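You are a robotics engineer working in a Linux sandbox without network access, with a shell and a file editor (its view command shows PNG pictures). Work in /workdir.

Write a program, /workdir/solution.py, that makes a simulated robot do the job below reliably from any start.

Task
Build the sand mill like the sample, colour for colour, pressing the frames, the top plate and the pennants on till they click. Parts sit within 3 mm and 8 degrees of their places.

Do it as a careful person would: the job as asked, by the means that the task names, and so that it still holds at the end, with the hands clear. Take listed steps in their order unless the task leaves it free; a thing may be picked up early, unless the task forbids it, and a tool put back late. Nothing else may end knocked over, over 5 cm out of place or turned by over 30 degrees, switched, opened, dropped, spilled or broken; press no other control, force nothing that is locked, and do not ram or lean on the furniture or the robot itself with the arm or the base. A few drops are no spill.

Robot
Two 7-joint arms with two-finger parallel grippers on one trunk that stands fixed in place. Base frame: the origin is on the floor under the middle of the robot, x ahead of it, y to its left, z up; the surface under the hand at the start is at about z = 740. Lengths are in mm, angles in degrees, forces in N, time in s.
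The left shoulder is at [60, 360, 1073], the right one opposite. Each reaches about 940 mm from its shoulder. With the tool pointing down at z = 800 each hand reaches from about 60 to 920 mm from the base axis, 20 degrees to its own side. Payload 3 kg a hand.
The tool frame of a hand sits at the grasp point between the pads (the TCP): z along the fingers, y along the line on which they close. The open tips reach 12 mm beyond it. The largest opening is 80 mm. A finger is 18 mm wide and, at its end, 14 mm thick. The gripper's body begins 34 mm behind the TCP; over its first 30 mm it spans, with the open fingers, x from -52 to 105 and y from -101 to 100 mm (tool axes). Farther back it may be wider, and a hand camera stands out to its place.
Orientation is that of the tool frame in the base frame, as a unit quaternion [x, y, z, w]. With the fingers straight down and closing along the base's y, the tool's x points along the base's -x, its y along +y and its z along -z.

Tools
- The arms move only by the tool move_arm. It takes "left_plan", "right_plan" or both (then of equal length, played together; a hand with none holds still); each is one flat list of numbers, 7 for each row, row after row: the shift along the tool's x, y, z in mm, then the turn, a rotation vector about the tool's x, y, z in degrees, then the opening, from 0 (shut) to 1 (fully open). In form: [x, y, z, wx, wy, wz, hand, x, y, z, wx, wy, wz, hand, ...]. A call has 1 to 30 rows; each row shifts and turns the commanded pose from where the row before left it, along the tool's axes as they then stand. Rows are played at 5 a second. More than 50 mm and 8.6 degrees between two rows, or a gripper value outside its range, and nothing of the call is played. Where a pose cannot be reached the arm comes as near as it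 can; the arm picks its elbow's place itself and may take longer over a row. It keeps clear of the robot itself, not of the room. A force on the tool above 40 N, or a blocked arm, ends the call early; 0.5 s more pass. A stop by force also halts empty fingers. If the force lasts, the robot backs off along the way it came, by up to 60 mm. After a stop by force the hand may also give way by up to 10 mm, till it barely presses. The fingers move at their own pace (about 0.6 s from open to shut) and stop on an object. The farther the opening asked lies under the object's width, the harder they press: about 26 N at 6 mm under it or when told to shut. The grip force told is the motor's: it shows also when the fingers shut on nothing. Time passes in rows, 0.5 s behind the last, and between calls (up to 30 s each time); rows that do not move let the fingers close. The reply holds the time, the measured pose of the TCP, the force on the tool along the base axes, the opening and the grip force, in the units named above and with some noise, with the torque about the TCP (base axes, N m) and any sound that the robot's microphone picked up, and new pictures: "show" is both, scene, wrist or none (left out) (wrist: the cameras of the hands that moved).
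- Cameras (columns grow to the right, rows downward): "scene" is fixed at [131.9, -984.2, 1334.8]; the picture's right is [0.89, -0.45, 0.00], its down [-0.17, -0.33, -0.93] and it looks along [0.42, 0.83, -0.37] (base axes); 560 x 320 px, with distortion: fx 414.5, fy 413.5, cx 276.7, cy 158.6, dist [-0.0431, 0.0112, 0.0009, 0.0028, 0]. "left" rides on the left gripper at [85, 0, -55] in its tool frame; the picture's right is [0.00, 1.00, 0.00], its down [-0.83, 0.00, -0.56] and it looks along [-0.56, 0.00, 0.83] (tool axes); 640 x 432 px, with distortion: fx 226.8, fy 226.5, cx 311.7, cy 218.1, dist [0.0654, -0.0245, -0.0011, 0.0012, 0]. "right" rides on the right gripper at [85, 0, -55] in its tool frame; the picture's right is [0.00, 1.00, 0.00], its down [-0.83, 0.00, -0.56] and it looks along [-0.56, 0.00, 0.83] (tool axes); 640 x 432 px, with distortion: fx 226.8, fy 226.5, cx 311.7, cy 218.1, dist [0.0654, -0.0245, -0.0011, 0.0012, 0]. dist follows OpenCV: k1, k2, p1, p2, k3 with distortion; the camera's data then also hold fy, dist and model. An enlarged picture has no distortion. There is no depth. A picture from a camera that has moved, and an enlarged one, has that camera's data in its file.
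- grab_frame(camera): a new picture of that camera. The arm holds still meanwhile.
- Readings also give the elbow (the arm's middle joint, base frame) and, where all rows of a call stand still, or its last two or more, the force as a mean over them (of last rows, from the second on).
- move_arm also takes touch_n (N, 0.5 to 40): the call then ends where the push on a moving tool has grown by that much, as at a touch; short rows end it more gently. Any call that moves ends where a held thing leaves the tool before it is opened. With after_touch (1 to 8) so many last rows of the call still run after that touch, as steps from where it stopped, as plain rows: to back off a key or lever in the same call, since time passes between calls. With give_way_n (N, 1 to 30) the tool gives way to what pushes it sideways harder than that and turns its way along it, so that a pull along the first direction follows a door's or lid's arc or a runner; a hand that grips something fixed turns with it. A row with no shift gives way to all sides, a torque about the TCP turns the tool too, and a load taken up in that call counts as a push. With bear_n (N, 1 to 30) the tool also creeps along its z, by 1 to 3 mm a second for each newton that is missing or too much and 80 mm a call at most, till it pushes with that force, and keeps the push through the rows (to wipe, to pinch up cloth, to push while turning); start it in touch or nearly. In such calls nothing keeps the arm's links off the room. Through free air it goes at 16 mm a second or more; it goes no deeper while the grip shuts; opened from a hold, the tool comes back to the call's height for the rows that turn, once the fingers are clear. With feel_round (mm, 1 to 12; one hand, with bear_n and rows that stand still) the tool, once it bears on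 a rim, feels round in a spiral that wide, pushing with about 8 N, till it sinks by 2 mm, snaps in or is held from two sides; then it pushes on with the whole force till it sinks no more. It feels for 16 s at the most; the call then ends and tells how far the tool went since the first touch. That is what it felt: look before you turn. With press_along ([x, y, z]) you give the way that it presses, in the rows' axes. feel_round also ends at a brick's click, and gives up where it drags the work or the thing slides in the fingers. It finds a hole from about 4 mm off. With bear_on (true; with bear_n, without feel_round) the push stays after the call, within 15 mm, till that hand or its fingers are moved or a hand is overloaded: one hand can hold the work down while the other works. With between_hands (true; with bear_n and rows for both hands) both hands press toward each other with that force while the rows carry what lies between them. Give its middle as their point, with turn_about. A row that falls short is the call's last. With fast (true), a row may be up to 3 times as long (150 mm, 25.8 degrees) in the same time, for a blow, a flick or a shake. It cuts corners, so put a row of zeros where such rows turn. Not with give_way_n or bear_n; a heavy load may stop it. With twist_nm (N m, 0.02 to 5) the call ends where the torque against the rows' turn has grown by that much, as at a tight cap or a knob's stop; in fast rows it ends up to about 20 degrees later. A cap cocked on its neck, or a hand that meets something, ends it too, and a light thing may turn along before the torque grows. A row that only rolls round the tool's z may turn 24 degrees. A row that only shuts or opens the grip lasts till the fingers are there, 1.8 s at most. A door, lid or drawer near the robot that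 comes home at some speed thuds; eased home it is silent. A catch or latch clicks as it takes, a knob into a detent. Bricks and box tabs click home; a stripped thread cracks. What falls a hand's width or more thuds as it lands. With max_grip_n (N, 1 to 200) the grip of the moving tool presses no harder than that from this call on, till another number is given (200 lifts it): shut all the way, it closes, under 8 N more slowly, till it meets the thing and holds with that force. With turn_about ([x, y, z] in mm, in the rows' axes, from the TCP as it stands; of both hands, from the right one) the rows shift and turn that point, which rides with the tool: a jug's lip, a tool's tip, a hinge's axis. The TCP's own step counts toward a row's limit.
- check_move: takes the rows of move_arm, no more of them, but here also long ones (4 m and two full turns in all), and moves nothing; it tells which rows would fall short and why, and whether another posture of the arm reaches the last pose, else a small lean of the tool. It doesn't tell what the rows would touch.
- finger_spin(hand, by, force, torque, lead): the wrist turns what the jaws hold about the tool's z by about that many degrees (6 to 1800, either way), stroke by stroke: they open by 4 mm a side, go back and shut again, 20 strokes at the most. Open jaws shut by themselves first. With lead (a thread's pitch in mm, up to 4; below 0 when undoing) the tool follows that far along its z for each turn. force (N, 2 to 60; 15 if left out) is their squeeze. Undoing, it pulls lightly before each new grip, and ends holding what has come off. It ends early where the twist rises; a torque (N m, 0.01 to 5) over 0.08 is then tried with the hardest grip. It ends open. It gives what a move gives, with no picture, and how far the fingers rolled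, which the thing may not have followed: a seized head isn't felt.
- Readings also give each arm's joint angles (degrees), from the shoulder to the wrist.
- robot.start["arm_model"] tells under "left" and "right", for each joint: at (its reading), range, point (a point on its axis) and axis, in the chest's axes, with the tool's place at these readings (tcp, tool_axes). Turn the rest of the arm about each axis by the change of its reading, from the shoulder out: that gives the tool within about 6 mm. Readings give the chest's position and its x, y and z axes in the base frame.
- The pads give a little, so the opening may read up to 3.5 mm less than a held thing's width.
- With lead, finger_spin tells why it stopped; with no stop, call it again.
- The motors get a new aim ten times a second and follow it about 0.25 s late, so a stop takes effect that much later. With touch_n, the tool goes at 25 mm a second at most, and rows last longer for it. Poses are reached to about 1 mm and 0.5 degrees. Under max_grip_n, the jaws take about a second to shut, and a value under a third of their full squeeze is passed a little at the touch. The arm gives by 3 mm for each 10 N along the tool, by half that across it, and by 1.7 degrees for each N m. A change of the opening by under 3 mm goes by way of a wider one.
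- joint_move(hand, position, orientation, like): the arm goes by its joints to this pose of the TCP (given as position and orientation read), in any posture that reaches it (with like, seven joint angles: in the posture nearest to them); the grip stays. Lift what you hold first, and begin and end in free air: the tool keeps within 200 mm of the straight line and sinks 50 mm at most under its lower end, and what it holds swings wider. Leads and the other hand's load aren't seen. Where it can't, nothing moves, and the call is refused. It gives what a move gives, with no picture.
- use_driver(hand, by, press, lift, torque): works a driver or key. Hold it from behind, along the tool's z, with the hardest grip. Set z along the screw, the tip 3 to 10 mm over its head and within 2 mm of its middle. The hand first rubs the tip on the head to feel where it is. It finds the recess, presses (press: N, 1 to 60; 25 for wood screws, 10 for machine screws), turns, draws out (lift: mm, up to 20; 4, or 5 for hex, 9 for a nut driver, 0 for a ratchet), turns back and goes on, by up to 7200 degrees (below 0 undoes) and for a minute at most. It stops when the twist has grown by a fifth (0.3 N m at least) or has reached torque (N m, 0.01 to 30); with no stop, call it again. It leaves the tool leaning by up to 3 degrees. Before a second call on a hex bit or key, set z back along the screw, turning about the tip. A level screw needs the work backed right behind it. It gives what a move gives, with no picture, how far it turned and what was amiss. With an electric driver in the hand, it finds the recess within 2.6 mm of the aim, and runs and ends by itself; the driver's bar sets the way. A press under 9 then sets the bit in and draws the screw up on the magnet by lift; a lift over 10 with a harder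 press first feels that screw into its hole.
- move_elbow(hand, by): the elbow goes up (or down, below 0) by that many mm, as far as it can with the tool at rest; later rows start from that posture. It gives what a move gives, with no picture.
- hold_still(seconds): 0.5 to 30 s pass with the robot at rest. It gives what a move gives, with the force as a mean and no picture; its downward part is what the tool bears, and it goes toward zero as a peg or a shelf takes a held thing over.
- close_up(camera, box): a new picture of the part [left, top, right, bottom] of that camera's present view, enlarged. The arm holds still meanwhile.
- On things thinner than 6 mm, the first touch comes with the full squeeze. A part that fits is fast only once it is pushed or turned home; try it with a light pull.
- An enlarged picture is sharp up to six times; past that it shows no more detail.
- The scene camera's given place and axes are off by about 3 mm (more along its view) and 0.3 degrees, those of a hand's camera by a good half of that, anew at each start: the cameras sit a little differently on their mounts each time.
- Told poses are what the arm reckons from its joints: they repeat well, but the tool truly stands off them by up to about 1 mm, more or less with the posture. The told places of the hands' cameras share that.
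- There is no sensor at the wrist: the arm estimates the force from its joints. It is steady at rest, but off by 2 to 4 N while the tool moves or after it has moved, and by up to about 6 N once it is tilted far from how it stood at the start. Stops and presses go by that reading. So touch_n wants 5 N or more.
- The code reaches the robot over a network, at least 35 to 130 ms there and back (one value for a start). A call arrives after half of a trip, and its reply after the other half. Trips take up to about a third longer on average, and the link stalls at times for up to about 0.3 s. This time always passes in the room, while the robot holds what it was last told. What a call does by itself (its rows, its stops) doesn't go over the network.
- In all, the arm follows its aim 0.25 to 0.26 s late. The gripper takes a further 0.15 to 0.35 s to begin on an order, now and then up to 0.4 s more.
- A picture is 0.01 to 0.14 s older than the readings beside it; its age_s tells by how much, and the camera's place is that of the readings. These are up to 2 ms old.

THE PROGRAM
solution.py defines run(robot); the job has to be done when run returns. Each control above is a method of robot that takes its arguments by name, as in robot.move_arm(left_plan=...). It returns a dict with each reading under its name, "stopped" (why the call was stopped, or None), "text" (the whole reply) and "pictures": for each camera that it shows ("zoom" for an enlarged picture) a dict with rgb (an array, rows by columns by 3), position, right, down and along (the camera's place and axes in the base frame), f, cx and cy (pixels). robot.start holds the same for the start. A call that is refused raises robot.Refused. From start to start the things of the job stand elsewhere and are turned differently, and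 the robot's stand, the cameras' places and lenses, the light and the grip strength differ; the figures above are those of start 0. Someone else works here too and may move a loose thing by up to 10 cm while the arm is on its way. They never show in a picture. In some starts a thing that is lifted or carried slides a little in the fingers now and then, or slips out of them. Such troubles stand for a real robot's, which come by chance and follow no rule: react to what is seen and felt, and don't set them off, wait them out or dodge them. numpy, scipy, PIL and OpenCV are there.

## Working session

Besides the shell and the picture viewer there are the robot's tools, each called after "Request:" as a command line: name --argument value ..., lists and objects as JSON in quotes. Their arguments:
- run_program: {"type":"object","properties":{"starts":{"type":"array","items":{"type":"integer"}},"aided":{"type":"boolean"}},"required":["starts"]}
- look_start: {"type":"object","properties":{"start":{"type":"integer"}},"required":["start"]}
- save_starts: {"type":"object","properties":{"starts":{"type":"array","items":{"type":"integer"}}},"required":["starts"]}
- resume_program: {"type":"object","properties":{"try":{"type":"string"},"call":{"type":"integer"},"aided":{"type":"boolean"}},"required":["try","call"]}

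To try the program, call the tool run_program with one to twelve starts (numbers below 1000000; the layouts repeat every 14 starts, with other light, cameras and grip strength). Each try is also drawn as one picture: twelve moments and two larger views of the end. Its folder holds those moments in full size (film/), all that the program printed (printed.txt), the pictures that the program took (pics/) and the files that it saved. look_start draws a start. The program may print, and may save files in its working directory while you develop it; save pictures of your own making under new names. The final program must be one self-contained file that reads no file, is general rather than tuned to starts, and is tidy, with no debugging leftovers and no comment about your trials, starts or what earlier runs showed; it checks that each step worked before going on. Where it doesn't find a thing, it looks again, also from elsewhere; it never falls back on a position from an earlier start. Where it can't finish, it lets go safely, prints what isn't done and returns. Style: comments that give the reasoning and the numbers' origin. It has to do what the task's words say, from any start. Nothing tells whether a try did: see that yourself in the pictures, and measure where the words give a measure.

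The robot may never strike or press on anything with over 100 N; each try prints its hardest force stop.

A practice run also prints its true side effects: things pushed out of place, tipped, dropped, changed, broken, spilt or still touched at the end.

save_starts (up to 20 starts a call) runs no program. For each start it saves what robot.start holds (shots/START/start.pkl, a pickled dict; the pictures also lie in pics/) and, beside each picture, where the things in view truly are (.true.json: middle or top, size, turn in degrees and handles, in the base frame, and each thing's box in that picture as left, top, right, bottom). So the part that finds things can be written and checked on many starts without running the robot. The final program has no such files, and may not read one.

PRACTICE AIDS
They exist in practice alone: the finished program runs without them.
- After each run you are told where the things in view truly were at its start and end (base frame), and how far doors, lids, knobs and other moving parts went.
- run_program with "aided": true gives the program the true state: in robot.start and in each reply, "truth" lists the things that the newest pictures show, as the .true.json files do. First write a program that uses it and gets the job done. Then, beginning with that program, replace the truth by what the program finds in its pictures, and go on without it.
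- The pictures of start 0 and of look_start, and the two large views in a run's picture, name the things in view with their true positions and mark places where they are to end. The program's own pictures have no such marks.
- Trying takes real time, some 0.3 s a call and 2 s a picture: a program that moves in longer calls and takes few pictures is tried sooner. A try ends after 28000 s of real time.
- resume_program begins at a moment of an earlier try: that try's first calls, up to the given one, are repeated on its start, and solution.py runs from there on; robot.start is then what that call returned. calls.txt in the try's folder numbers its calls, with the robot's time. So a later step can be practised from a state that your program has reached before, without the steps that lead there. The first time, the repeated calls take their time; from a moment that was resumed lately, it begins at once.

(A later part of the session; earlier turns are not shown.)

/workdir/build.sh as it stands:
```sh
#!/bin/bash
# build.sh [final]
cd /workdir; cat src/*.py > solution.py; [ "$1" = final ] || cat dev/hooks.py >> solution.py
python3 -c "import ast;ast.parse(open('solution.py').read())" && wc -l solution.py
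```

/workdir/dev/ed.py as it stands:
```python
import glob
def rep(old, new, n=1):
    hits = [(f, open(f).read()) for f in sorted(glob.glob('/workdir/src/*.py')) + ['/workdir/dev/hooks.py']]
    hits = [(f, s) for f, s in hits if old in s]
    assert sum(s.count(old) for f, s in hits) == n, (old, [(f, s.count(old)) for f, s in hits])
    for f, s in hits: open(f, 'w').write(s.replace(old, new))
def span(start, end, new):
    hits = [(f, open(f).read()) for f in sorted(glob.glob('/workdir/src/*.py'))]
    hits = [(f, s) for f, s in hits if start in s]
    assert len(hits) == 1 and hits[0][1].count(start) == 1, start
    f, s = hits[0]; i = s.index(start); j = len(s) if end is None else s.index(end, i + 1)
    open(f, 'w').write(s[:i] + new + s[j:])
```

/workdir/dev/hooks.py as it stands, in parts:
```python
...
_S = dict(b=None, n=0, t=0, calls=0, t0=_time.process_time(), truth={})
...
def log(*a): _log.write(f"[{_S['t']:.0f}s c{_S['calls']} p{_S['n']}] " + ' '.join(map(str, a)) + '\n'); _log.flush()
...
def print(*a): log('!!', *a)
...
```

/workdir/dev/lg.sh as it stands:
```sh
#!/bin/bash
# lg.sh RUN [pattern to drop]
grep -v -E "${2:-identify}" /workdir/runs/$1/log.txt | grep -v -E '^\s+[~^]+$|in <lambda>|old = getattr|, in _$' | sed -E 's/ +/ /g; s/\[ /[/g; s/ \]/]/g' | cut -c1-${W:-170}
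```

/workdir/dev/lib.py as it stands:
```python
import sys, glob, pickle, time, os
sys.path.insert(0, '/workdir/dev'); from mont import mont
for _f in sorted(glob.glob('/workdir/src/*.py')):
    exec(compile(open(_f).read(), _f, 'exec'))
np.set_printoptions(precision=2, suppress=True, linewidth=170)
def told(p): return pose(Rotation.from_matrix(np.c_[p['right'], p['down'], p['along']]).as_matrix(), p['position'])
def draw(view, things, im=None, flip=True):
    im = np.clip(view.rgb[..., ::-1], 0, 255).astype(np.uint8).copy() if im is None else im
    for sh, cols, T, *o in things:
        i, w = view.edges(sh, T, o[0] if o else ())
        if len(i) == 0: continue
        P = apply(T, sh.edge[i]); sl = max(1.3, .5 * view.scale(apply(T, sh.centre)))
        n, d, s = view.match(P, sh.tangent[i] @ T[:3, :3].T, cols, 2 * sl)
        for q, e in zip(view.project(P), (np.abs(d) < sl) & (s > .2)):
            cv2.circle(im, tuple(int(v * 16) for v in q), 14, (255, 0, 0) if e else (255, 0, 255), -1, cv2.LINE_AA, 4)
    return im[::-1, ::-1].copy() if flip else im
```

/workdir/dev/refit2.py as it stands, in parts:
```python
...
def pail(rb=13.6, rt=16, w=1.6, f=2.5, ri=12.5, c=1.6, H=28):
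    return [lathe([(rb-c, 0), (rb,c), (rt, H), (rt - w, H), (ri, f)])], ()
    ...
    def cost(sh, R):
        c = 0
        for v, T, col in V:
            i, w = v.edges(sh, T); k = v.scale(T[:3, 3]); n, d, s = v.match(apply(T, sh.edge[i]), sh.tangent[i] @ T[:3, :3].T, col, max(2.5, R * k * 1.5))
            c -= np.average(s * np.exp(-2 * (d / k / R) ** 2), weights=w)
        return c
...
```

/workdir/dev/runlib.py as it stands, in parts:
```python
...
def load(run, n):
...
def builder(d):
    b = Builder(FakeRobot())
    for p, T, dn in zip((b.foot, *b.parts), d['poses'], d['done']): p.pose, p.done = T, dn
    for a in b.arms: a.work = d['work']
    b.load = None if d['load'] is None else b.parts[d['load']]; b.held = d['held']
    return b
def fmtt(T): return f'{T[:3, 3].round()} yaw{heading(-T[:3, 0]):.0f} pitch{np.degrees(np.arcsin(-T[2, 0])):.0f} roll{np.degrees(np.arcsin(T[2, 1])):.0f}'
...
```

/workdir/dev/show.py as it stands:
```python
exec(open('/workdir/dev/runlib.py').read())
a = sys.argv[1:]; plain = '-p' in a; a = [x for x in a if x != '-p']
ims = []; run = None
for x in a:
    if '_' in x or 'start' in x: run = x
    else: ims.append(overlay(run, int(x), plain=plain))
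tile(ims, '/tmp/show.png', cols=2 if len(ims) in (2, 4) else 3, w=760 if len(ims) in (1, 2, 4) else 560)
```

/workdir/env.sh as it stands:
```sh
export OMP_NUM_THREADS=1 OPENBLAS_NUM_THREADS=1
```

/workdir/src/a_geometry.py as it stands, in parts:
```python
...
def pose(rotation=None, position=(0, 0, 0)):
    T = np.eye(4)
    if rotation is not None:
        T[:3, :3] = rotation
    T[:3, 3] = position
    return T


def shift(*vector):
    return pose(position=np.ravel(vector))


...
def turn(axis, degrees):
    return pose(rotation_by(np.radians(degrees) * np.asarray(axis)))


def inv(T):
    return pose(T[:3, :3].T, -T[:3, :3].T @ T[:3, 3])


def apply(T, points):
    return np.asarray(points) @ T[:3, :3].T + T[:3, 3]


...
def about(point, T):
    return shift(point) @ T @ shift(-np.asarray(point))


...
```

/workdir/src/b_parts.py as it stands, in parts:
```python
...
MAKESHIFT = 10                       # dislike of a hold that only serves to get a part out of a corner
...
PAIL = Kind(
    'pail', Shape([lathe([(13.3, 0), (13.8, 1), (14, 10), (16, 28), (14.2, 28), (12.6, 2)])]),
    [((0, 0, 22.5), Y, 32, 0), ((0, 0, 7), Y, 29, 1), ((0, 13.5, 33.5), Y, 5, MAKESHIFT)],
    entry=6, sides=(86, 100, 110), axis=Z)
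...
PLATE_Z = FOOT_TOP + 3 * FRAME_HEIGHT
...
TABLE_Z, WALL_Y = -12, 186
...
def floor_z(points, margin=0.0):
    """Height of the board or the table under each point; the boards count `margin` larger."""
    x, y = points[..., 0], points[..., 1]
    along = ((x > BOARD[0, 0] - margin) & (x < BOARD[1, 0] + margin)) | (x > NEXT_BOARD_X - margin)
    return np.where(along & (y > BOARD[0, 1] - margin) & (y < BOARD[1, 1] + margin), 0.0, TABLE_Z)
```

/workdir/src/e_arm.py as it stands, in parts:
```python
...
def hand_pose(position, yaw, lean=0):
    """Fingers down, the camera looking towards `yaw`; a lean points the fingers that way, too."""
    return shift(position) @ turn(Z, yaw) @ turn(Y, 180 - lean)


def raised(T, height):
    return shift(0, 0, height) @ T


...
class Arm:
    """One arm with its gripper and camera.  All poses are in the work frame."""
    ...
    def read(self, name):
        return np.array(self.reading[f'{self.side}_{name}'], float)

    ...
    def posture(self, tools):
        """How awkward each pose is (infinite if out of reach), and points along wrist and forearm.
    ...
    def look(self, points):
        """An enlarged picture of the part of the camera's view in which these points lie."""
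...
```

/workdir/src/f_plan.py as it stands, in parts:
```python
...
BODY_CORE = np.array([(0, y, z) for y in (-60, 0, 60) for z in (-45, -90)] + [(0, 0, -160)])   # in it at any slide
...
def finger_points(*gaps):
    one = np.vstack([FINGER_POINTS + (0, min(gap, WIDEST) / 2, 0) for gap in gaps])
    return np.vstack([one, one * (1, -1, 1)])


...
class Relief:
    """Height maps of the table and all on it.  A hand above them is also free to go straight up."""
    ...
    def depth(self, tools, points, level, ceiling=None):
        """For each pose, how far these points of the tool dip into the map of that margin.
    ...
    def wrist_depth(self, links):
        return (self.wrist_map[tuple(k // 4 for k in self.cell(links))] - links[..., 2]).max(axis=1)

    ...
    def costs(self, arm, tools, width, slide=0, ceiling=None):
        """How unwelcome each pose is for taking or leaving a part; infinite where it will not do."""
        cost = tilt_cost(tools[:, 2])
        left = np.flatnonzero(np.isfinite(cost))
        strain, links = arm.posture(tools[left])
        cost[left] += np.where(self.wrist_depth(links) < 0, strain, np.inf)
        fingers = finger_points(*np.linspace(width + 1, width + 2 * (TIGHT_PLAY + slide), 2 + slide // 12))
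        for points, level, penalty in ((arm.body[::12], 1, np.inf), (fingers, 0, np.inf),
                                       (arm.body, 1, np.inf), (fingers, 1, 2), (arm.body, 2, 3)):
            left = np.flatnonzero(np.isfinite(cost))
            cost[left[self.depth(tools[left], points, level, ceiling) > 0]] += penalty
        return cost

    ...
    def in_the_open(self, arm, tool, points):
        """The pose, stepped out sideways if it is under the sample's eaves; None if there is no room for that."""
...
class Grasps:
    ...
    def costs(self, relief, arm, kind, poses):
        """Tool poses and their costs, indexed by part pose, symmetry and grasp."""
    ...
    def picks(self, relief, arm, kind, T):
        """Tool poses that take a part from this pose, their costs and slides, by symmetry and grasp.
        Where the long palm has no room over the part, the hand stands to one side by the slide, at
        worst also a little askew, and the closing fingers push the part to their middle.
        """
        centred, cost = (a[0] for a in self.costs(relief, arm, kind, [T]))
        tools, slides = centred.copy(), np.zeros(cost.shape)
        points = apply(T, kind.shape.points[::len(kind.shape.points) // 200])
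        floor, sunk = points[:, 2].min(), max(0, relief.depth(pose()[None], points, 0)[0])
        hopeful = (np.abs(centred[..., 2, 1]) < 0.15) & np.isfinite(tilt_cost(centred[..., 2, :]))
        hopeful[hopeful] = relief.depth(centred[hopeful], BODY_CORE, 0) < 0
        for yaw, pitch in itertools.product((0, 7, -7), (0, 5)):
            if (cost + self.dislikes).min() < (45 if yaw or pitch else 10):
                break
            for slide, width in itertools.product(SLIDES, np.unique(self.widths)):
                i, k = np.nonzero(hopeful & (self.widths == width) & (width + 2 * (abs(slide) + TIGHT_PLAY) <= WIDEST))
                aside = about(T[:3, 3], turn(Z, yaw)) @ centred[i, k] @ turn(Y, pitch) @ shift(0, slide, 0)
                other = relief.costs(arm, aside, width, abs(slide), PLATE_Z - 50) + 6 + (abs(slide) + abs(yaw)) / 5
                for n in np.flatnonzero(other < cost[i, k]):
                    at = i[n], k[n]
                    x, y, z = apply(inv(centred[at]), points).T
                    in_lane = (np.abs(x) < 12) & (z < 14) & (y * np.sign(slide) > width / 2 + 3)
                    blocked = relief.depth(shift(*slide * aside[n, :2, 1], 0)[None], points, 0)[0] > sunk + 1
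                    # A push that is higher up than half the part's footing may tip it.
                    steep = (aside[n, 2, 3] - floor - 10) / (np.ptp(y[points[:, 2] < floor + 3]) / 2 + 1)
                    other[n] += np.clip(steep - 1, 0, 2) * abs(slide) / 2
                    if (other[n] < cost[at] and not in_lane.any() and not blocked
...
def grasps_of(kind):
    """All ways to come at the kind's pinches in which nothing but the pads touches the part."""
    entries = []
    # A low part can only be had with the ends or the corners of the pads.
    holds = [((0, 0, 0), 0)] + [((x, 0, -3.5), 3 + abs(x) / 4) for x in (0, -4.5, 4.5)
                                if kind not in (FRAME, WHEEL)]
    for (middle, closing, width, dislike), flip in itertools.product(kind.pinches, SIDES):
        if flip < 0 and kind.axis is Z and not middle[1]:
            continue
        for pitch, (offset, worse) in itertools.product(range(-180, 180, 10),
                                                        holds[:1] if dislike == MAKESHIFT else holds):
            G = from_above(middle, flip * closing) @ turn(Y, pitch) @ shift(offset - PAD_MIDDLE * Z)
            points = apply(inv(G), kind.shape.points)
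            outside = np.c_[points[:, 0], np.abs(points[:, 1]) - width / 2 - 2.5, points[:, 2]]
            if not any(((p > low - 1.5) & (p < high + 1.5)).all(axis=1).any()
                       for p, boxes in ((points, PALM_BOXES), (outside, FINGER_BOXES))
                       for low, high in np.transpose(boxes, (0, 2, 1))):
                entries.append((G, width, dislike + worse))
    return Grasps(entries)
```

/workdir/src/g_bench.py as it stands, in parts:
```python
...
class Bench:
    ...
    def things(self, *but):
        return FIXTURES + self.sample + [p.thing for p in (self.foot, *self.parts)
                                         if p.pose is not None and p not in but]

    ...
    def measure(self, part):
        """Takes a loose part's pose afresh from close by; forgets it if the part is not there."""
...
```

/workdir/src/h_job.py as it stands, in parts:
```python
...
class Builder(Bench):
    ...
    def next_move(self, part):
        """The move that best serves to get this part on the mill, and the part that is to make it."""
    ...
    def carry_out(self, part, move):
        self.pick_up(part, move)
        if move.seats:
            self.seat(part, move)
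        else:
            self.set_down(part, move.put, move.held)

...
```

View /tmp/show.png

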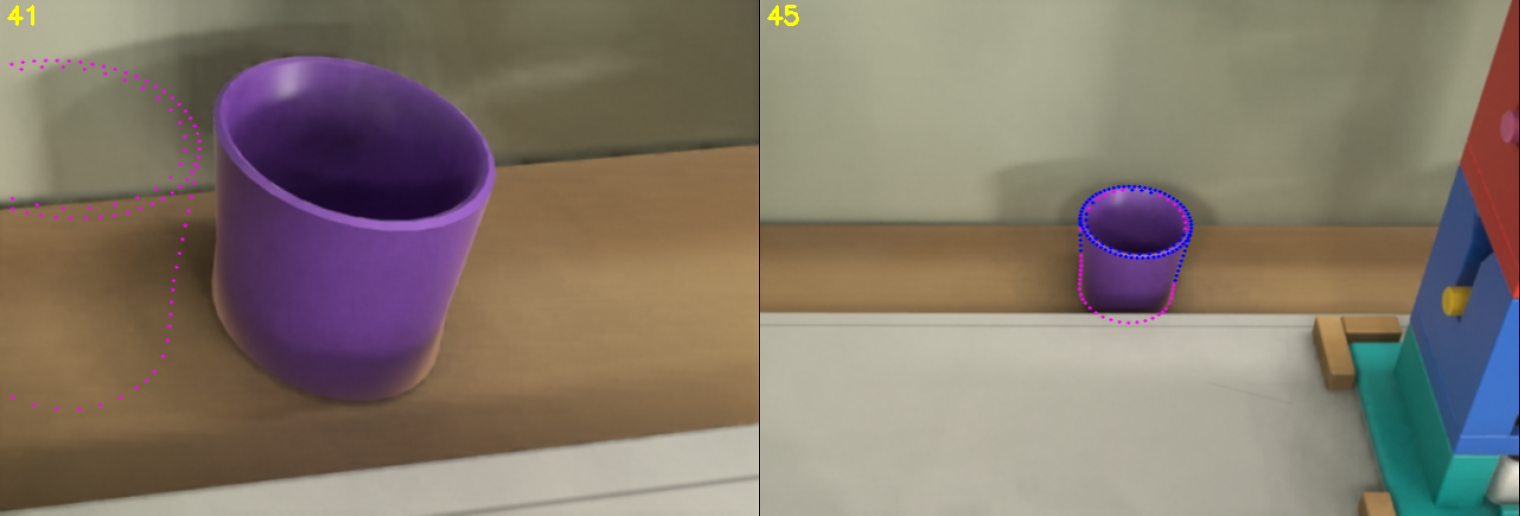

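```bash
cd /workdir && . ./env.sh; python3 - <<'E'
exec(open('dev/ed.py').read())
rep("((0, 13.5, 33.5), Y, 5, MAKESHIFT)],", "((0, 11, 28), Y, 8, MAKESHIFT)],")
E
./build.sh; cat > /tmp/t.py <<'E'
exec(open('/workdir/dev/runlib.py').read())
for pin in [(11,28,8),(11,27,8),(11,26,8),(11,25,8),(11.5,28,7),(11.5,29,7),(10.5,26,9),(10.5,24,9)]:
    PAIL.pinches[2]=((0,pin[0],pin[1]),Y,pin[2],MAKESHIFT); grasps_of.cache_clear()
    g=grasps_of(PAIL); print(pin,[int(round(np.degrees(np.arctan2(-T[2,0],-T[2,2])))) for T,d in zip(g.tools,g.dislikes) if d==MAKESHIFT])
E
python3 /tmp/t.py
```

```text
2182 solution.py
(11, 28, 8) []
(11, 27, 8) []
(11, 26, 8) []
(11, 25, 8) []
(11.5, 28, 7) [0, 0]
(11.5, 29, 7) [0, 0]
(10.5, 26, 9) []
(10.5, 24, 9) []
```

```bash
cd /workdir && . ./env.sh; python3 - <<'E'
exec(open('dev/ed.py').read())
rep("((0, 11, 28), Y, 8, MAKESHIFT)],", "((0, 13.5, 33.5), Y, 5, MAKESHIFT)],")
E
./build.sh; cat > /tmp/t.py <<'E'
exec(open('/workdir/dev/runlib.py').read())
from scipy.spatial import cKDTree
v,d=load('023_start5',41); b=builder(d); pail=b.parts[1]; pail.pose=shift(68.9,160.1,-12)
rel=Relief(b.things(pail))
pts=np.vstack([apply(T,s.points) for s,T in b.things(pail)]); tree=cKDTree(pts)
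for arm in b.arms:
    res=[]
    G=list(itertools.product(range(60,121,5),range(20,72,5),range(-20,21,5),(10,19),(0,-5),(10,22)))
    tools=np.array([hand_pose(pail.pose[:3,3]+(0,dy,z),yaw,p)@turn(X,r)@shift(0,s,-3.5) for yaw,p,r,s,dy,z in G])
    st,links=arm.posture(tools); wd=rel.wrist_depth(links)
    for g,T,c,w,L in zip(G,tools,st,wd,links):
        if not np.isfinite(c): continue
        P=apply(T,np.vstack([arm.body,finger_points(32+2*(g[3]+3.5))]))
        cl=min((WALL_Y-P[:,1]).min(),(P[:,2]-floor_z(P,2)).min())
        if cl<1: continue
        c2=tree.query(P,distance_upper_bound=15)[0].min()
        res.append((min(cl,c2),cl,c2,g,w,rel.depth(T[None],arm.body,1,PLATE_Z-50)[0],rel.depth(T[None],arm.body,0,PLATE_Z-50)[0]))
    res.sort(key=lambda r:-r[0])
    print(arm.side)
    for r in res[:8]+[r for r in res if r[3][2]==0][:4]+[r for r in res if r[4]<0 and r[5]<0][:6]: print('  clear %.1f (%.1f %.1f)'%r[:3],r[3],'wrist %.0f body %.0f %.0f'%r[4:])
E
time python3 /tmp/t.py
```

```text
2182 solution.py
left
right
  clear 1.4 (4.0 1.4) (95, 25, 5, 19, -5, 22) wrist -32 body 4929 123
  clear 1.2 (2.1 1.2) (90, 25, 5, 19, -5, 22) wrist -31 body 4931 4929
  clear 1.1 (1.1 3.1) (80, 30, 5, 19, -5, 22) wrist -14 body 4929 4927
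  clear 1.1 (3.9 1.1) (85, 30, 5, 19, -5, 22) wrist -14 body 4929 142
  clear 1.0 (2.2 1.0) (95, 25, 10, 10, -5, 22) wrist -26 body 4933 146
  clear 1.0 (1.0 1.3) (80, 30, 10, 10, -5, 22) wrist -13 body 4968 4929
  clear 1.0 (4.9 1.0) (100, 25, 5, 19, -5, 22) wrist -33 body 140 131
  clear 1.0 (1.5 1.0) (90, 30, 10, 10, 0, 22) wrist -10 body 4930 4929
  clear 0.8 (2.8 0.8) (105, 25, 0, 10, -5, 22) wrist 112 body 4928 141
  clear 0.8 (3.4 0.8) (80, 30, 0, 19, -5, 22) wrist -17 body 4926 150
  clear 0.8 (6.5 0.8) (95, 30, 0, 19, -5, 22) wrist -22 body 163 161
  clear 0.7 (3.8 0.7) (95, 25, 0, 19, -5, 22) wrist -38 body 4928 143
real	0m3.798s
user	0m3.705s
sys	0m0.088s
```

```bash
cd /workdir && . ./env.sh; cat > /tmp/body.py <<'E'
def body(b):
    pail = b.parts[1]
    def peek(tag):
        b.arm.look(apply(b.arm.tool, np.array([(x, y, z) for x in (-25, 25) for y in (-70, 20) for z in (-10, 50.)])))
        t = [t for t in _S['truth'] if 'pail' in t['name']]
        log(tag, 'gap', b.arm.gap, b.arm.read('ft_force'), [(apply(inv(b.arm.work), u['centre']), u.get('size')) for u in t])
    old = Arm.open_to
    def open_to(self, gap):
        if self.opening > 75: peek('before')
        old(self, gap); peek('after')
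    Arm.open_to = open_to
    b.measure(b.parts[4])
    try: b.carry_out(*b.next_move(pail))
    except Trouble as t: log('T', t)
    raise SystemError
E
dev/rbuild.sh 023_start5 40 right /tmp/body.py
```

```text
(no output)
```

Request:
resume_program --try "023_start5" --call 83 --aided true

```text
start 5: the program ran to its end; ended at 160 s after 31 calls; force stops 0; side effects: none; picture: runs/024_start5/film.png
truly, at the start (base frame, mm): white catch pan middle [630.0, -95.0, 760.0], turned -2.0 degrees; purple pail middle [874.0, -138.0, 754.0], turned -46.0 degrees; yellow mill wheel middle [717.0, 158.0, 770.0], turned -90.0 degrees; pink mill wheel middle [639.0, 191.0, 770.0], turned -92.0 degrees; orange mill wheel middle [717.0, 58.0, 770.0], turned -90.0 degrees; yellow hopper middle [690.0, -302.0, 773.0], turned -90.0 degrees; green sieve middle [682.0, -207.0, 760.0], turned -90.0 degrees; blue frame middle [854.0, 72.0, 779.0], turned 168.0 degrees; red frame middle [794.0, -99.0, 781.0], turned -93.0 degrees; green frame middle [789.0, 152.0, 781.0], turned 92.0 degrees; white top plate middle [630.0, 15.0, 761.0], turned -90.0 degrees; red pennant middle [575.0, -92.0, 770.0], turned -61.0 degrees; red pennant middle [605.0, -331.0, 782.0], turned 141.0 degrees; sample mill middle [793.0, -261.0, 878.0], turned -90.0 degrees; paddle wheel axle middle [675.0, -459.0, 770.0], turned -90.0 degrees; teal mill foot middle [715.0, -71.0, 767.0], turned -90.0 degrees
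truly, at the end (base frame, mm): white catch pan middle [715.0, -49.0, 765.0], turned 90.0 degrees; purple pail middle [612.0, -172.0, 766.0], turned 0.0 degrees; yellow mill wheel middle [717.0, 158.0, 770.0], turned -90.0 degrees; pink mill wheel middle [639.0, 191.0, 770.0], turned -92.0 degrees; orange mill wheel middle [717.0, 58.0, 770.0], turned -90.0 degrees; yellow hopper middle [690.0, -302.0, 773.0], turned -90.0 degrees; green sieve middle [682.0, -207.0, 760.0], turned -90.0 degrees; blue frame middle [854.0, 72.0, 779.0], turned 168.0 degrees; red frame middle [634.0, -88.0, 781.0], turned -89.0 degrees; green frame middle [789.0, 152.0, 781.0], turned 92.0 degrees; white top plate middle [630.0, 15.0, 761.0], turned -90.0 degrees; red pennant middle [575.0, -92.0, 770.0], turned -61.0 degrees; red pennant middle [605.0, -331.0, 782.0], turned 141.0 degrees; teal mill foot middle [715.0, -71.0, 767.0], turned -90.0 degrees; mill work board middle [718.0, -70.0, 751.0], turned -90.0 degrees; sample mill middle [793.0, -261.0, 878.0], turned -90.0 degrees
```

```bash
cd /workdir && . ./env.sh; W=200 dev/lg.sh 024_start5 'short at|File|raise|\^' | head -24; python3 dev/show.py -p 024_start5 3 4 5 6 7 8
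```

```text
[0s c0 p0] foot mounts [-1.6 -0.8 0.9] [-0.6 -0.4 4.3]
[0s c1 p1] measure red frame [17.3 -80.2 -0.9] y-180.0 t0.0 moved[-0.1 -0.4 -1.6] s0.76 err[0.4 -0.7 -0.9]
[0s c2 p1] MOVE purple pail ASIDE right cost 51.9 w5 s34 [22. 160. 24.] yaw83 pitch35 roll-0 -> [93. -115. 36.] yaw135 pitch40 roll0
[131s c4 p2] measure purple pail [68.2 159.3 -12.1] y-25.3 t0.0 moved[-1.1 3.2 -0.1] s0.63 err[-0.7 -0.8 -0.1]
[136s c8 p3] before gap 79.9 [1.6 1.3 -1.] [(array([68.9, 160.1, 2.]), [32.0, 30.0, 28.0])]
[138s c10 p4] after gap 65.1 [1.8 1.6 -0.2] [(array([65.9, 161.1, 4.]), [32.0, 30.0, 28.0])]
[139s c12 p5] after gap 52.9 [1. 2. 0.] [(array([60.9, 161.1, 5.]), [32.0, 30.0, 28.0])]
[141s c14 p6] after gap 41.0 [1.5 2.3 -0.4] [(array([54.9, 161.2, 5.]), [32.0, 30.0, 28.0])]
[142s c16 p7] after gap 29.2 [1. 0.9 -0.2] [(array([49.9, 162.2, 5.]), [32.0, 30.0, 28.0])]
[144s c18 p8] after gap 17.0 [1.4 0.9 -0.4] [(array([43.9, 162.3, 6.]), [32.0, 30.0, 28.0])]
[145s c20 p9] after gap 2.7 [1.7 0. 2.8] [(array([35.9, 162.3, 4.]), [32.0, 30.0, 28.0])]
[147s c22 p10] held d [0. -3.7 1.2] [6.1 -3.6 -5.1] gap 2.7 s0.91 err[-0.6 -1.3 -0.2]
[153s c24 p11] held d [0.1 0.9 0.7] [-1.6 -0.4 1.1] gap 2.7 s0.87 err[0.5 -1.4 -0.1]
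[159s c29 p12] after gap 16.5 [0.3 1.9 -0.9] [(array([100.8, -102.2, 14.]), [32.0, 30.0, 28.0])]
[160s c31 p13] measure purple pail [101.1 -103.1 -0.2] y137.1 t0.0 moved[-0.2 0.3 -0.9] s0.77 err[0.4 -0.9 -0.2]
[160s c31 p13] CRASH Traceback (most recent call last):
 try: _run(robot)
 builder.build()
 self.find_foot()
 body(b)
SystemError

[160s c31 p13] END cpu 5
```

View /tmp/show.png

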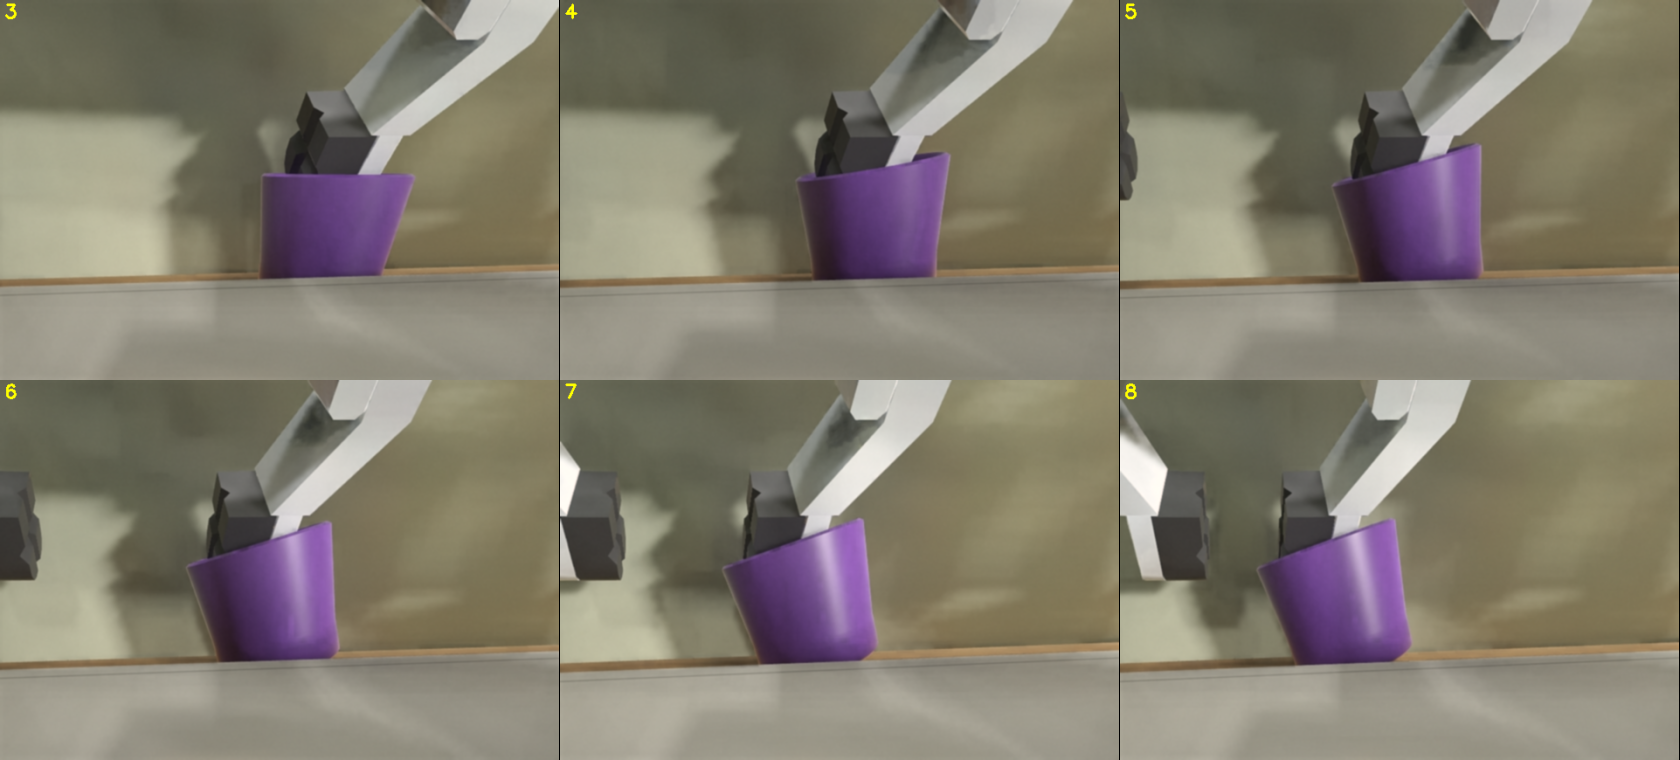

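```bash
cd /workdir && . ./env.sh; ./build.sh; cat > /tmp/t.py <<'E'
exec(open('/workdir/dev/runlib.py').read())
v,d=load('023_start5',41); b=builder(d); pail=b.parts[1]
rel=Relief(b.things(pail)); arm=b.arms[1]
for y in (145,149,155,160,165):
  for name,yaws,ps,rs in (('now',[a+c for a in range(60,121,15) for c in (0,7,-7)],range(10,72,5),(0,)),('roll',[a+c for a in range(60,121,15) for c in (0,7,-7)],range(10,72,5),(0,8,-8)),('roll15',[a+c for a in range(60,121,15) for c in (0,7,-7)],range(10,72,5),(15,-15))):
    best=None
    for x in range(60,110,2):
        G=list(itertools.product(yaws,ps,rs))
        tools=np.array([hand_pose((x,y,-12+30.5),yaw,p)@turn(X,r)@shift(0,13.5+34,-3.5) for yaw,p,r in G])
        c=rel.costs(arm,tools,5,34,PLATE_Z-50)
        ok=[k for k in np.argsort(c)[:10] if np.isfinite(c[k]) and rel.in_the_open(arm,raised(tools[k],35),arm.body) is not None]
        if ok: best=x,G[ok[0]],round(c[ok[0]],1)
    print(y,name,best)
E
time python3 /tmp/t.py
```

```text
2182 solution.py
145 now (72, (90, 20, 0), np.float64(5.9))
145 roll (90, (90, 20, 8), np.float64(7.3))
145 roll15 None
149 now (70, (90, 25, 0), np.float64(5.3))
149 roll (84, (97, 25, 8), np.float64(5.2))
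149 roll15 None
155 now (70, (83, 35, 0), np.float64(6.1))
155 roll (72, (98, 30, 8), np.float64(5.5))
155 roll15 None
160 now None
160 roll (62, (82, 35, -8), np.float64(6.0))
160 roll15 None
165 now (66, (90, 35, 0), np.float64(6.3))
165 roll (66, (90, 35, 0), np.float64(6.3))
165 roll15 None
real	0m10.778s
user	0m10.715s
sys	0m0.060s
```

```bash
cd /workdir && . ./env.sh; python3 - <<'E'
exec(open('dev/ed.py').read())
rep("""((arm.body[::12], 1, np.inf), (fingers, 0, np.inf),
                                       (arm.body, 1, np.inf), (fingers, 1, 2), (arm.body, 2, 3)):""",
"""((arm.body[::12], 0, np.inf), (fingers, 0, np.inf), (arm.body, 0, np.inf),
                                       (fingers, 1, 2), (arm.body, 1, 25), (arm.body, 2, 3)):""")
E
./build.sh; cat > /tmp/t.py <<'E'
exec(open('/workdir/dev/runlib.py').read())
v,d=load('023_start5',41); b=builder(d); pail=b.parts[1]
rel=Relief(b.things(pail)); arm=b.arms[1]
for z in (30.5,):
 for y in (145,149,153,156,158,160,162,165,168):
  out=[]
  for name,rs in (('now',(0,)),('roll',(5,)),('roll',(10,)),('roll',(-5,))):
    best=None
    for x in range(60,110,2):
        G=list(itertools.product([a+c for a in range(60,121,15) for c in (0,7,-7)],range(10,72,5),rs))
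        tools=np.array([hand_pose((x,y,-12+z),yaw,p)@shift(0,13.5,-3.5)@turn(X,r)@shift(0,34,0) for yaw,p,r in G])
        c=rel.costs(arm,tools,5,34,PLATE_Z-50)
        ok=[k for k in np.argsort(c)[:10] if np.isfinite(c[k]) and rel.in_the_open(arm,raised(tools[k],35),arm.body) is not None]
        if ok: best=x,G[ok[0]],int(c[ok[0]])
    out.append(best)
  print(y,out)
E
time python3 /tmp/t.py
```

```text
2182 solution.py
145 [(76, (120, 10, 0), 30), (86, (90, 20, 5), 31), (92, (90, 20, 10), 7), (70, (75, 30, -5), 30)]
149 [(74, (90, 25, 0), 30), (86, (90, 25, 5), 30), (92, (90, 25, 10), 31), (72, (75, 35, -5), 32)]
153 [(72, (83, 35, 0), 30), (78, (97, 25, 5), 30), (88, (97, 25, 10), 30), (68, (83, 30, -5), 30)]
156 [(72, (83, 35, 0), 31), (76, (97, 30, 5), 30), (90, (97, 25, 10), 31), (68, (83, 35, -5), 30)]
158 [(72, (83, 35, 0), 33), (76, (97, 30, 5), 30), (86, (98, 30, 10), 30), (68, (82, 35, -5), 30)]
160 [(70, (90, 35, 0), 30), (74, (97, 35, 5), 30), (80, (105, 20, 10), 33), (68, (83, 35, -5), 31)]
162 [(68, (90, 35, 0), 30), (74, (90, 35, 5), 31), (76, (105, 25, 10), 30), (68, (83, 35, -5), 33)]
165 [(68, (90, 35, 0), 31), (62, (97, 35, 5), 31), (64, (98, 30, 10), 32), (62, (90, 35, -5), 30)]
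168 [None, (60, (97, 35, 5), 31), None, (62, (90, 35, -5), 31)]
real	0m12.036s
user	0m11.946s
sys	0m0.080s
```

```bash
cd /workdir && . ./env.sh; python3 - <<'E'
exec(open('dev/ed.py').read())
rep("""        for yaw, pitch in itertools.product((0, 7, -7), (0, 5)):
            if (cost + self.dislikes).min() < (45 if yaw or pitch else 10):""",
"""        for roll, yaw, pitch in itertools.product((0, 10), (0, 7, -7), (0, 5)):
            if (cost + self.dislikes).min() < (30 if roll or yaw or pitch else 10):""")
rep("""                aside = about(T[:3, 3], turn(Z, yaw)) @ centred[i, k] @ turn(Y, pitch) @ shift(0, slide, 0)
                other = relief.costs(arm, aside, width, abs(slide), PLATE_Z - 50) + 6 + (abs(slide) + abs(yaw)) / 5
""", """                aside = (about(T[:3, 3], turn(Z, yaw)) @ centred[i, k] @ turn(Y, pitch)
                         @ turn(X, roll * np.sign(slide)) @ shift(0, slide, 0))
                other = (relief.costs(arm, aside, width, abs(slide), PLATE_Z - 50)
                         + 6 + (abs(slide) + abs(yaw) + roll) / 5)
""")
rep("""            if not any(((p > low - 1.5) & (p < high + 1.5)).all(axis=1).any()""", """            margin = 0 if dislike == MAKESHIFT and kind is PAIL else 1.5
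            if not any(((p > low - margin) & (p < high + margin)).all(axis=1).any()""")
E
./build.sh; cat > /tmp/t.py <<'E'
exec(open('/workdir/dev/runlib.py').read())
import time
for pin in [(13.5,33.5,5),(13.5,32,5),(13.5,31,5),(13.5,30,5),(13.5,29,5),(13.5,28,5)]:
    PAIL.pinches[2]=((0,pin[0],pin[1]),Y,pin[2],MAKESHIFT); grasps_of.cache_clear()
    g=grasps_of(PAIL); print(pin,[int(round(np.degrees(np.arctan2(-T[2,0],-T[2,2])))) for T,d in zip(g.tools,g.dislikes) if d==MAKESHIFT][:15])
E
python3 /tmp/t.py
```

```text
2185 solution.py
(13.5, 33.5, 5) [60, 50, 40, 30, 20, 10, 0, -10, -20, -30, -40, -50, -60, 60, 50]
(13.5, 32, 5) [60, 50, 40, 30, 20, 10, 0, -10, -20, -30, -40, -50, -60, 60, 50]
(13.5, 31, 5) [50, 40, 30, 20, 10, 0, -10, -30, -40, -50, 50, 40, 30, 10, 0]
(13.5, 30, 5) [50, 40, 30, 20, 10, 0, -10, -20, -30, -40, -50, 50, 40, 30, 20]
(13.5, 29, 5) [30, 20, 10, 0, -10, -20, 20, 10, 0, -10, -20, -30]
(13.5, 28, 5) [40, 30, 20, 10, 0, -10, -20, 20, 10, 0, -10, -20, -30, -40]
```

```bash
cd /workdir && . ./env.sh; python3 - <<'E'
exec(open('dev/ed.py').read())
rep("dislike == MAKESHIFT and kind is PAIL else", "dislike == MAKESHIFT else")
rep("((0, 13.5, 33.5), Y, 5, MAKESHIFT)", "((0, 13.5, 30.5), Y, 5, MAKESHIFT)")
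E
./build.sh; cat > /tmp/t.py <<'E'
exec(open('/workdir/dev/runlib.py').read())
import time
v,d=load('023_start5',41); b=builder(d); pail=b.parts[1]
rel=Relief(b.things(pail)); arm=b.arms[1]; g=grasps_of(PAIL)
for xy in [(69,156),(69,160),(71,162),(75,149),(82,155)]:
    t=time.time(); tools,cost,sl=g.picks(rel,arm,PAIL,shift(*xy,-12)); cost+=g.dislikes; i=np.unravel_index(cost.argmin(),cost.shape)
    print(xy,round(cost[i],1),sl[i],g.widths[i[1]],fmtt(tools[i]),round(time.time()-t,1))
E
python3 /tmp/t.py; grep -h "check " runs/023_start*/log.txt | sed -E 's/ +/ /g; s/\[ /[/g' | awk '{$1="";$2="";print}' | grep -E "wheel|pail" | sort -k3,4 | cut -c1-90 | awk 'NR%1==0' | head -70
```

```text
2185 solution.py
(69, 156) 36.7 27.0 5 [ 30. 146.  17.] yaw105 pitch20 roll-9 0.2
(69, 160) inf 0.0 32 [ 69. 160.   7.] yaw-180 pitch0 roll0 0.2
(71, 162) inf 0.0 32 [ 71. 162.   7.] yaw-180 pitch0 roll0 0.2
(75, 149) 36.3 27.0 5 [ 35. 144.  17.] yaw98 pitch20 roll-9 0.2
(82, 155) inf 0.0 32 [ 82. 155.   7.] yaw-180 pitch0 roll0 0.2
  p101] check orange wheel [0.3 -0.1 1.2] [-0. -0.7 -0. ] s0.83
  p106] check orange wheel [1.9 -0.5 -0.1] [0. 0.3 -0.3] s0.74
  p111] check orange wheel [2.7 0. 0.6] [0. 0.1 0.9] s0.93
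  p116] check orange wheel [1.7 0.7 1.7] [0. 0. -0.2] s0.87
  p118] check orange wheel [2. -1.2 -0.1] [-0. -0.2 -0.7] s0.73
  p125] check orange wheel [2.3 -1.3 -0.5] [0. 0.2 0.1] s0.76
  p131] check orange wheel [0.5 2.9 0.4] [-0. -3.2 -5.1] s0.58
  p135] check orange wheel [1.9 -0.5 0. ] [-0. 0.1 -0.5] s0.71
  p146] check orange wheel [0.8 2.5 0.8] [0. 1.1 1.2] s0.56
  p147] check orange wheel [2.1 -0.7 -0.1] [-0. -0.1 -0.7] s0.74
  p159] check orange wheel [1.9 -1.3 -0.3] [-0. -0.1 -0.8] s0.75
  p164] check orange wheel [0.9 1.6 0.5] [-0. -0.5 -1.3] s0.48
  p171] check orange wheel [2.9 -0.6 0.2] [0. 0.3 0.2] s0.73
  p178] check orange wheel [2.3 -1.1 0.1] [-0. 0. -0.8] s0.73
  p183] check orange wheel [1.2 2.4 1. ] [0. 0.9 1.1] s0.55
  p202] check orange wheel [0.5 1.2 1.3] [-0. -1.7 -2.7] s0.51
  p221] check orange wheel [0.7 1.8 0.7] [0. 1. 1.] s0.53
  p227] check orange wheel [0.8 2.3 0.8] [0. 1. 1.] s0.56
  p69] check orange wheel [1.8 -0.1 -0.3] [0. 2.9 -0.2] s0.66
  p77] check orange wheel [0.4 -0.4 0.6] [-0. -0.5 0.1] s0.92
  p81] check orange wheel [1.1 -0.4 0.9] [0. 2.3 1.1] s0.90
  p86] check orange wheel [1.2 0.1 0.7] [-0. 2.3 -0.1] s0.83
  p96] check orange wheel [0.4 -0.4 -0.7] [-0. 0.4 -0.3] s0.66
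  p99] check orange wheel [2.3 -1.4 0.1] [-0. 0. -0.1] s0.72
  p105] check pink wheel [-0.9 -0.2 0.6] [0. 0. -0.2] s0.76
  p110] check pink wheel [-0.4 -1.2 0.9] [0. -0.1 0.2] s0.69
  p115] check pink wheel [-0. 0.8 0.7] [0. -0.1 -0.1] s0.72
  p117] check pink wheel [-0.7 -0.8 0.4] [0. -0. -0.2] s0.76
  p124] check pink wheel [1.7 -1. 0.2] [-0. -0.1 -0.4] s0.77
  p134] check pink wheel [-0.9 -0.4 0.8] [0. -0. -0.3] s0.73
  p146] check pink wheel [-0.6 -0.4 0.4] [0. -0.1 -0.2] s0.72
  p158] check pink wheel [-0.9 -0.7 0.1] [0. 0.1 -0.3] s0.71
  p170] check pink wheel [0.1 -0.7 1. ] [-0. -0. -0.] s0.72
  p177] check pink wheel [-0.3 -0.6 0.4] [0. 0.1 -0.1] s0.70
  p59] check pink wheel [0.2 -0.7 0.4] [0. -0.3 0.1] s0.96
  p61] check pink wheel [0.4 -0.4 0.3] [0. -0.2 -0. ] s0.96
  p67] check pink wheel [-0.7 -0. 0.1] [0. 0.1 -0.1] s0.89
  p76] check pink wheel [0.4 -0.1 0.4] [-0. 0.1 0. ] s0.91
  p76] check pink wheel [0.6 -0.7 1.2] [0. -0. 0.] s0.84
  p86] check pink wheel [0.4 -0.4 0.5] [-0. -0.2 -0.4] s0.95
  p91] check pink wheel [-1.2 -0.1 0.6] [0. -0. 0.2] s0.72
  p98] check pink wheel [-0.2 -0.9 0.5] [0. -0.2 0.3] s0.75
  p103] check purple pail [-0.2 0.8 0.3] [-0.6 1. 0. ] s0.77
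  p108] check purple pail [-0.4 0.2 0.6] [-0.2 0.5 -0. ] s0.84
  p113] check purple pail [-1.3 2.8 0.8] [-0.4 0.7 0. ] s0.76
  p115] check purple pail [0.2 0.1 0.3] [-0.6 0.7 0. ] s0.78
  p128] check purple pail [0. 1.8 0.8] [-0.2 0.9 0. ] s0.70
  p132] check purple pail [-0.3 0.8 0.3] [-0.4 1. 0. ] s0.76
  p144] check purple pail [0.2 0.7 0.4] [-0.9 0.5 0. ] s0.74
  p144] check purple pail [0.9 2.2 0.8] [-0.3 0.6 0. ] s0.70
  p156] check purple pail [0.3 0.2 0.1] [-0.6 1. 0. ] s0.78
  p162] check purple pail [1.7 1.7 0.8] [-0.4 1. 0. ] s0.77
  p168] check purple pail [-0.2 0.3 0.2] [-0.2 0.7 0. ] s0.78
  p175] check purple pail [0.4 0.4 0.4] [-0.8 0.7 0. ] s0.78
  p181] check purple pail [1.2 2.5 0.9] [-0.4 0.6 0. ] s0.68
  p200] check purple pail [1.3 1.9 0.8] [-0.3 0.8 0. ] s0.72
  p219] check purple pail [0.7 2. 0.6] [-0.4 0.9 0. ] s0.72
  p225] check purple pail [1.1 2.4 0.8] [-0.6 1.1 0. ] s0.72
  p39] check purple pail [0.8 -0.6 1.7] [0.5 0.2 0. ] s0.84
  p41] check purple pail [1.2 0.3 1.3] [0.1 -0.1 -0. ] s0.87
  p41] check purple pail [1.3 -0.5 1.7] [-0. -0.1 0. ] s0.84
  p42] check purple pail [1.8 -0.1 2. ] [0. -0. 0.] s0.84
  p43] check purple pail [-0.8 -0.9 1. ] [-0.1 0.4 0. ] s0.86
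  p52] check purple pail [0.7 0.2 2.1] [0.1 -0.1 -0. ] s0.83
  p69] check purple pail [-0.2 1.7 0.8] [-0.3 0.5 0. ] s0.77
  p74] check purple pail [0.5 1.4 0.7] [-0.5 0.7 -0. ] s0.80
  p80] check purple pail [0.4 2.9 0.8] [-0.4 0.9 0. ] s0.68
  p96] check purple pail [-1.3 -1.5 -0.5] [0.2 0.2 -0. ] s0.82
  p104] check yellow wheel [0.2 0. 0.4] [0. 0.2 -0.1] s0.68
  p109] check yellow wheel [-0.9 -0.4 -0. ] [-0. 0. -0.] s0.89
```

```bash
cd /workdir && . ./env.sh; python3 - <<'E'
exec(open('dev/ed.py').read())
rep("relief.depth(centred[hopeful], BODY_CORE, 0) < 0", "relief.depth(centred[hopeful], BODY_CORE, 0, PLATE_Z) < 0")
E
./build.sh; python3 /tmp/t.py; W=200 dev/lg.sh 023_start2 'short at' | grep -n -B9 -A12 "CHECK FAILED" | cut -c1-170; python3 dev/show.py 023_start2 130 137
```

```text
2185 solution.py
(69, 156) 36.7 27.0 5 [ 30. 146.  17.] yaw105 pitch20 roll-9 0.4
(69, 160) inf 0.0 32 [ 69. 160.   7.] yaw-180 pitch0 roll0 0.3
(71, 162) inf 0.0 32 [ 71. 162.   7.] yaw-180 pitch0 roll0 0.3
(75, 149) 36.3 27.0 5 [ 35. 144.  17.] yaw98 pitch20 roll-9 0.4
(82, 155) inf 0.0 32 [ 82. 155.   7.] yaw-180 pitch0 roll0 0.3
167-[648s c521 p124] held d [-0.1 -0.1 -0.1] [0.3 -0. 2.1] gap 3.2 s0.58 err[1. 0.2 -0.7]
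168-[648s c522 p125] base white top plate [-21.3 1.2 179.6] y-0.2 t0.0 d [-0.8 0.1 -0.] s0.96 err[0. -0.2 -0.4]
169-[656s c530 p125] lower True off [0.6 -0.4 3.9] F [0.9 1. 0.7] calls 8
170-[660s c534 p126] check red pennant [-1.2 -0.1 0.1] [0. -0. -0.1] s0.87
171-[676s c545 p126] heard snap
172-[676s c545 p126] press red pennant left [-72. 1. 264.] yaw90 pitch0 roll0 calls 6 z264.8/lag0.8/F[-1 -1 4] z264.0/lag0.7/F[-1 -1 3]
173-[679s c548 p127] check white pan [0. 1.1 0.3] [2.2 -1.3 -1.1] s0.84
174-[679s c549 p128] check purple pail [0. 1.8 0.8] [-0.2 0.9 0.] s0.70
175-[679s c550 p129] check yellow wheel [0.5 0. 0.4] [-0. 0.4 0.3] s0.68
176:[679s c551 p130] CHECK FAILED pink wheel
177-[679s c552 p131] check orange wheel [0.5 2.9 0.4] [-0. -3.2 -5.1] s0.58
178-[679s c553 p132] check yellow hopper [-0.3 1. -0.6] [-0.6 0.3 -0.] s0.79
179-[679s c554 p133] check green sieve [-1.1 -0.7 0.] [0. -0. 0.] s0.90
180-[682s c556 p134] identify [-20. 0. 240.] 35 -> None 0.00 None 0.7s
181-[690s c560 p136] identify [-71. 92. 15.] 35 -> pink wheel 0.04 [-62.6 60. 17.9] y2.0 t39.5 err[-40.3 59.6 -87.1] 1.7s
182-[694s c562 p137] identify [-3. 143. 15.] 35 -> pink wheel 0.26 [-9.2 83.9 44.5] y131.7 t31.0 err[13.1 83.5 -60.5] 1.8s
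183-[694s c563 p138] identify [-9. 84. 45.] 12 -> pink wheel 0.40 [-17.9 43.4 72.1] y-1.6 t4.6 err[4.4 42.9 -32.9] 1.8s
184-[694s c563 p138] !! pink wheel: no grasp is within reach
185-[704s c568 p140] identify [-18. 43. 72.] 15 -> pink wheel 0.04 [-27.1 78.9 18.] y0.5 t8.1 err[-4.8 78.5 -87.] 1.9s
186-[704s c568 p140] measure pink wheel None 
187-[704s c568 p140] identify [-26. 92. 15.] 35 -> pink wheel 0.04 [-24.8 72.4 18.] y3.1 t13.7 err[-2.5 72. -87.] 1.6s
188-[720s c575 p143] check white pan [0.2 2. 0.6] [2. -0.8 -0.6] s0.82
```

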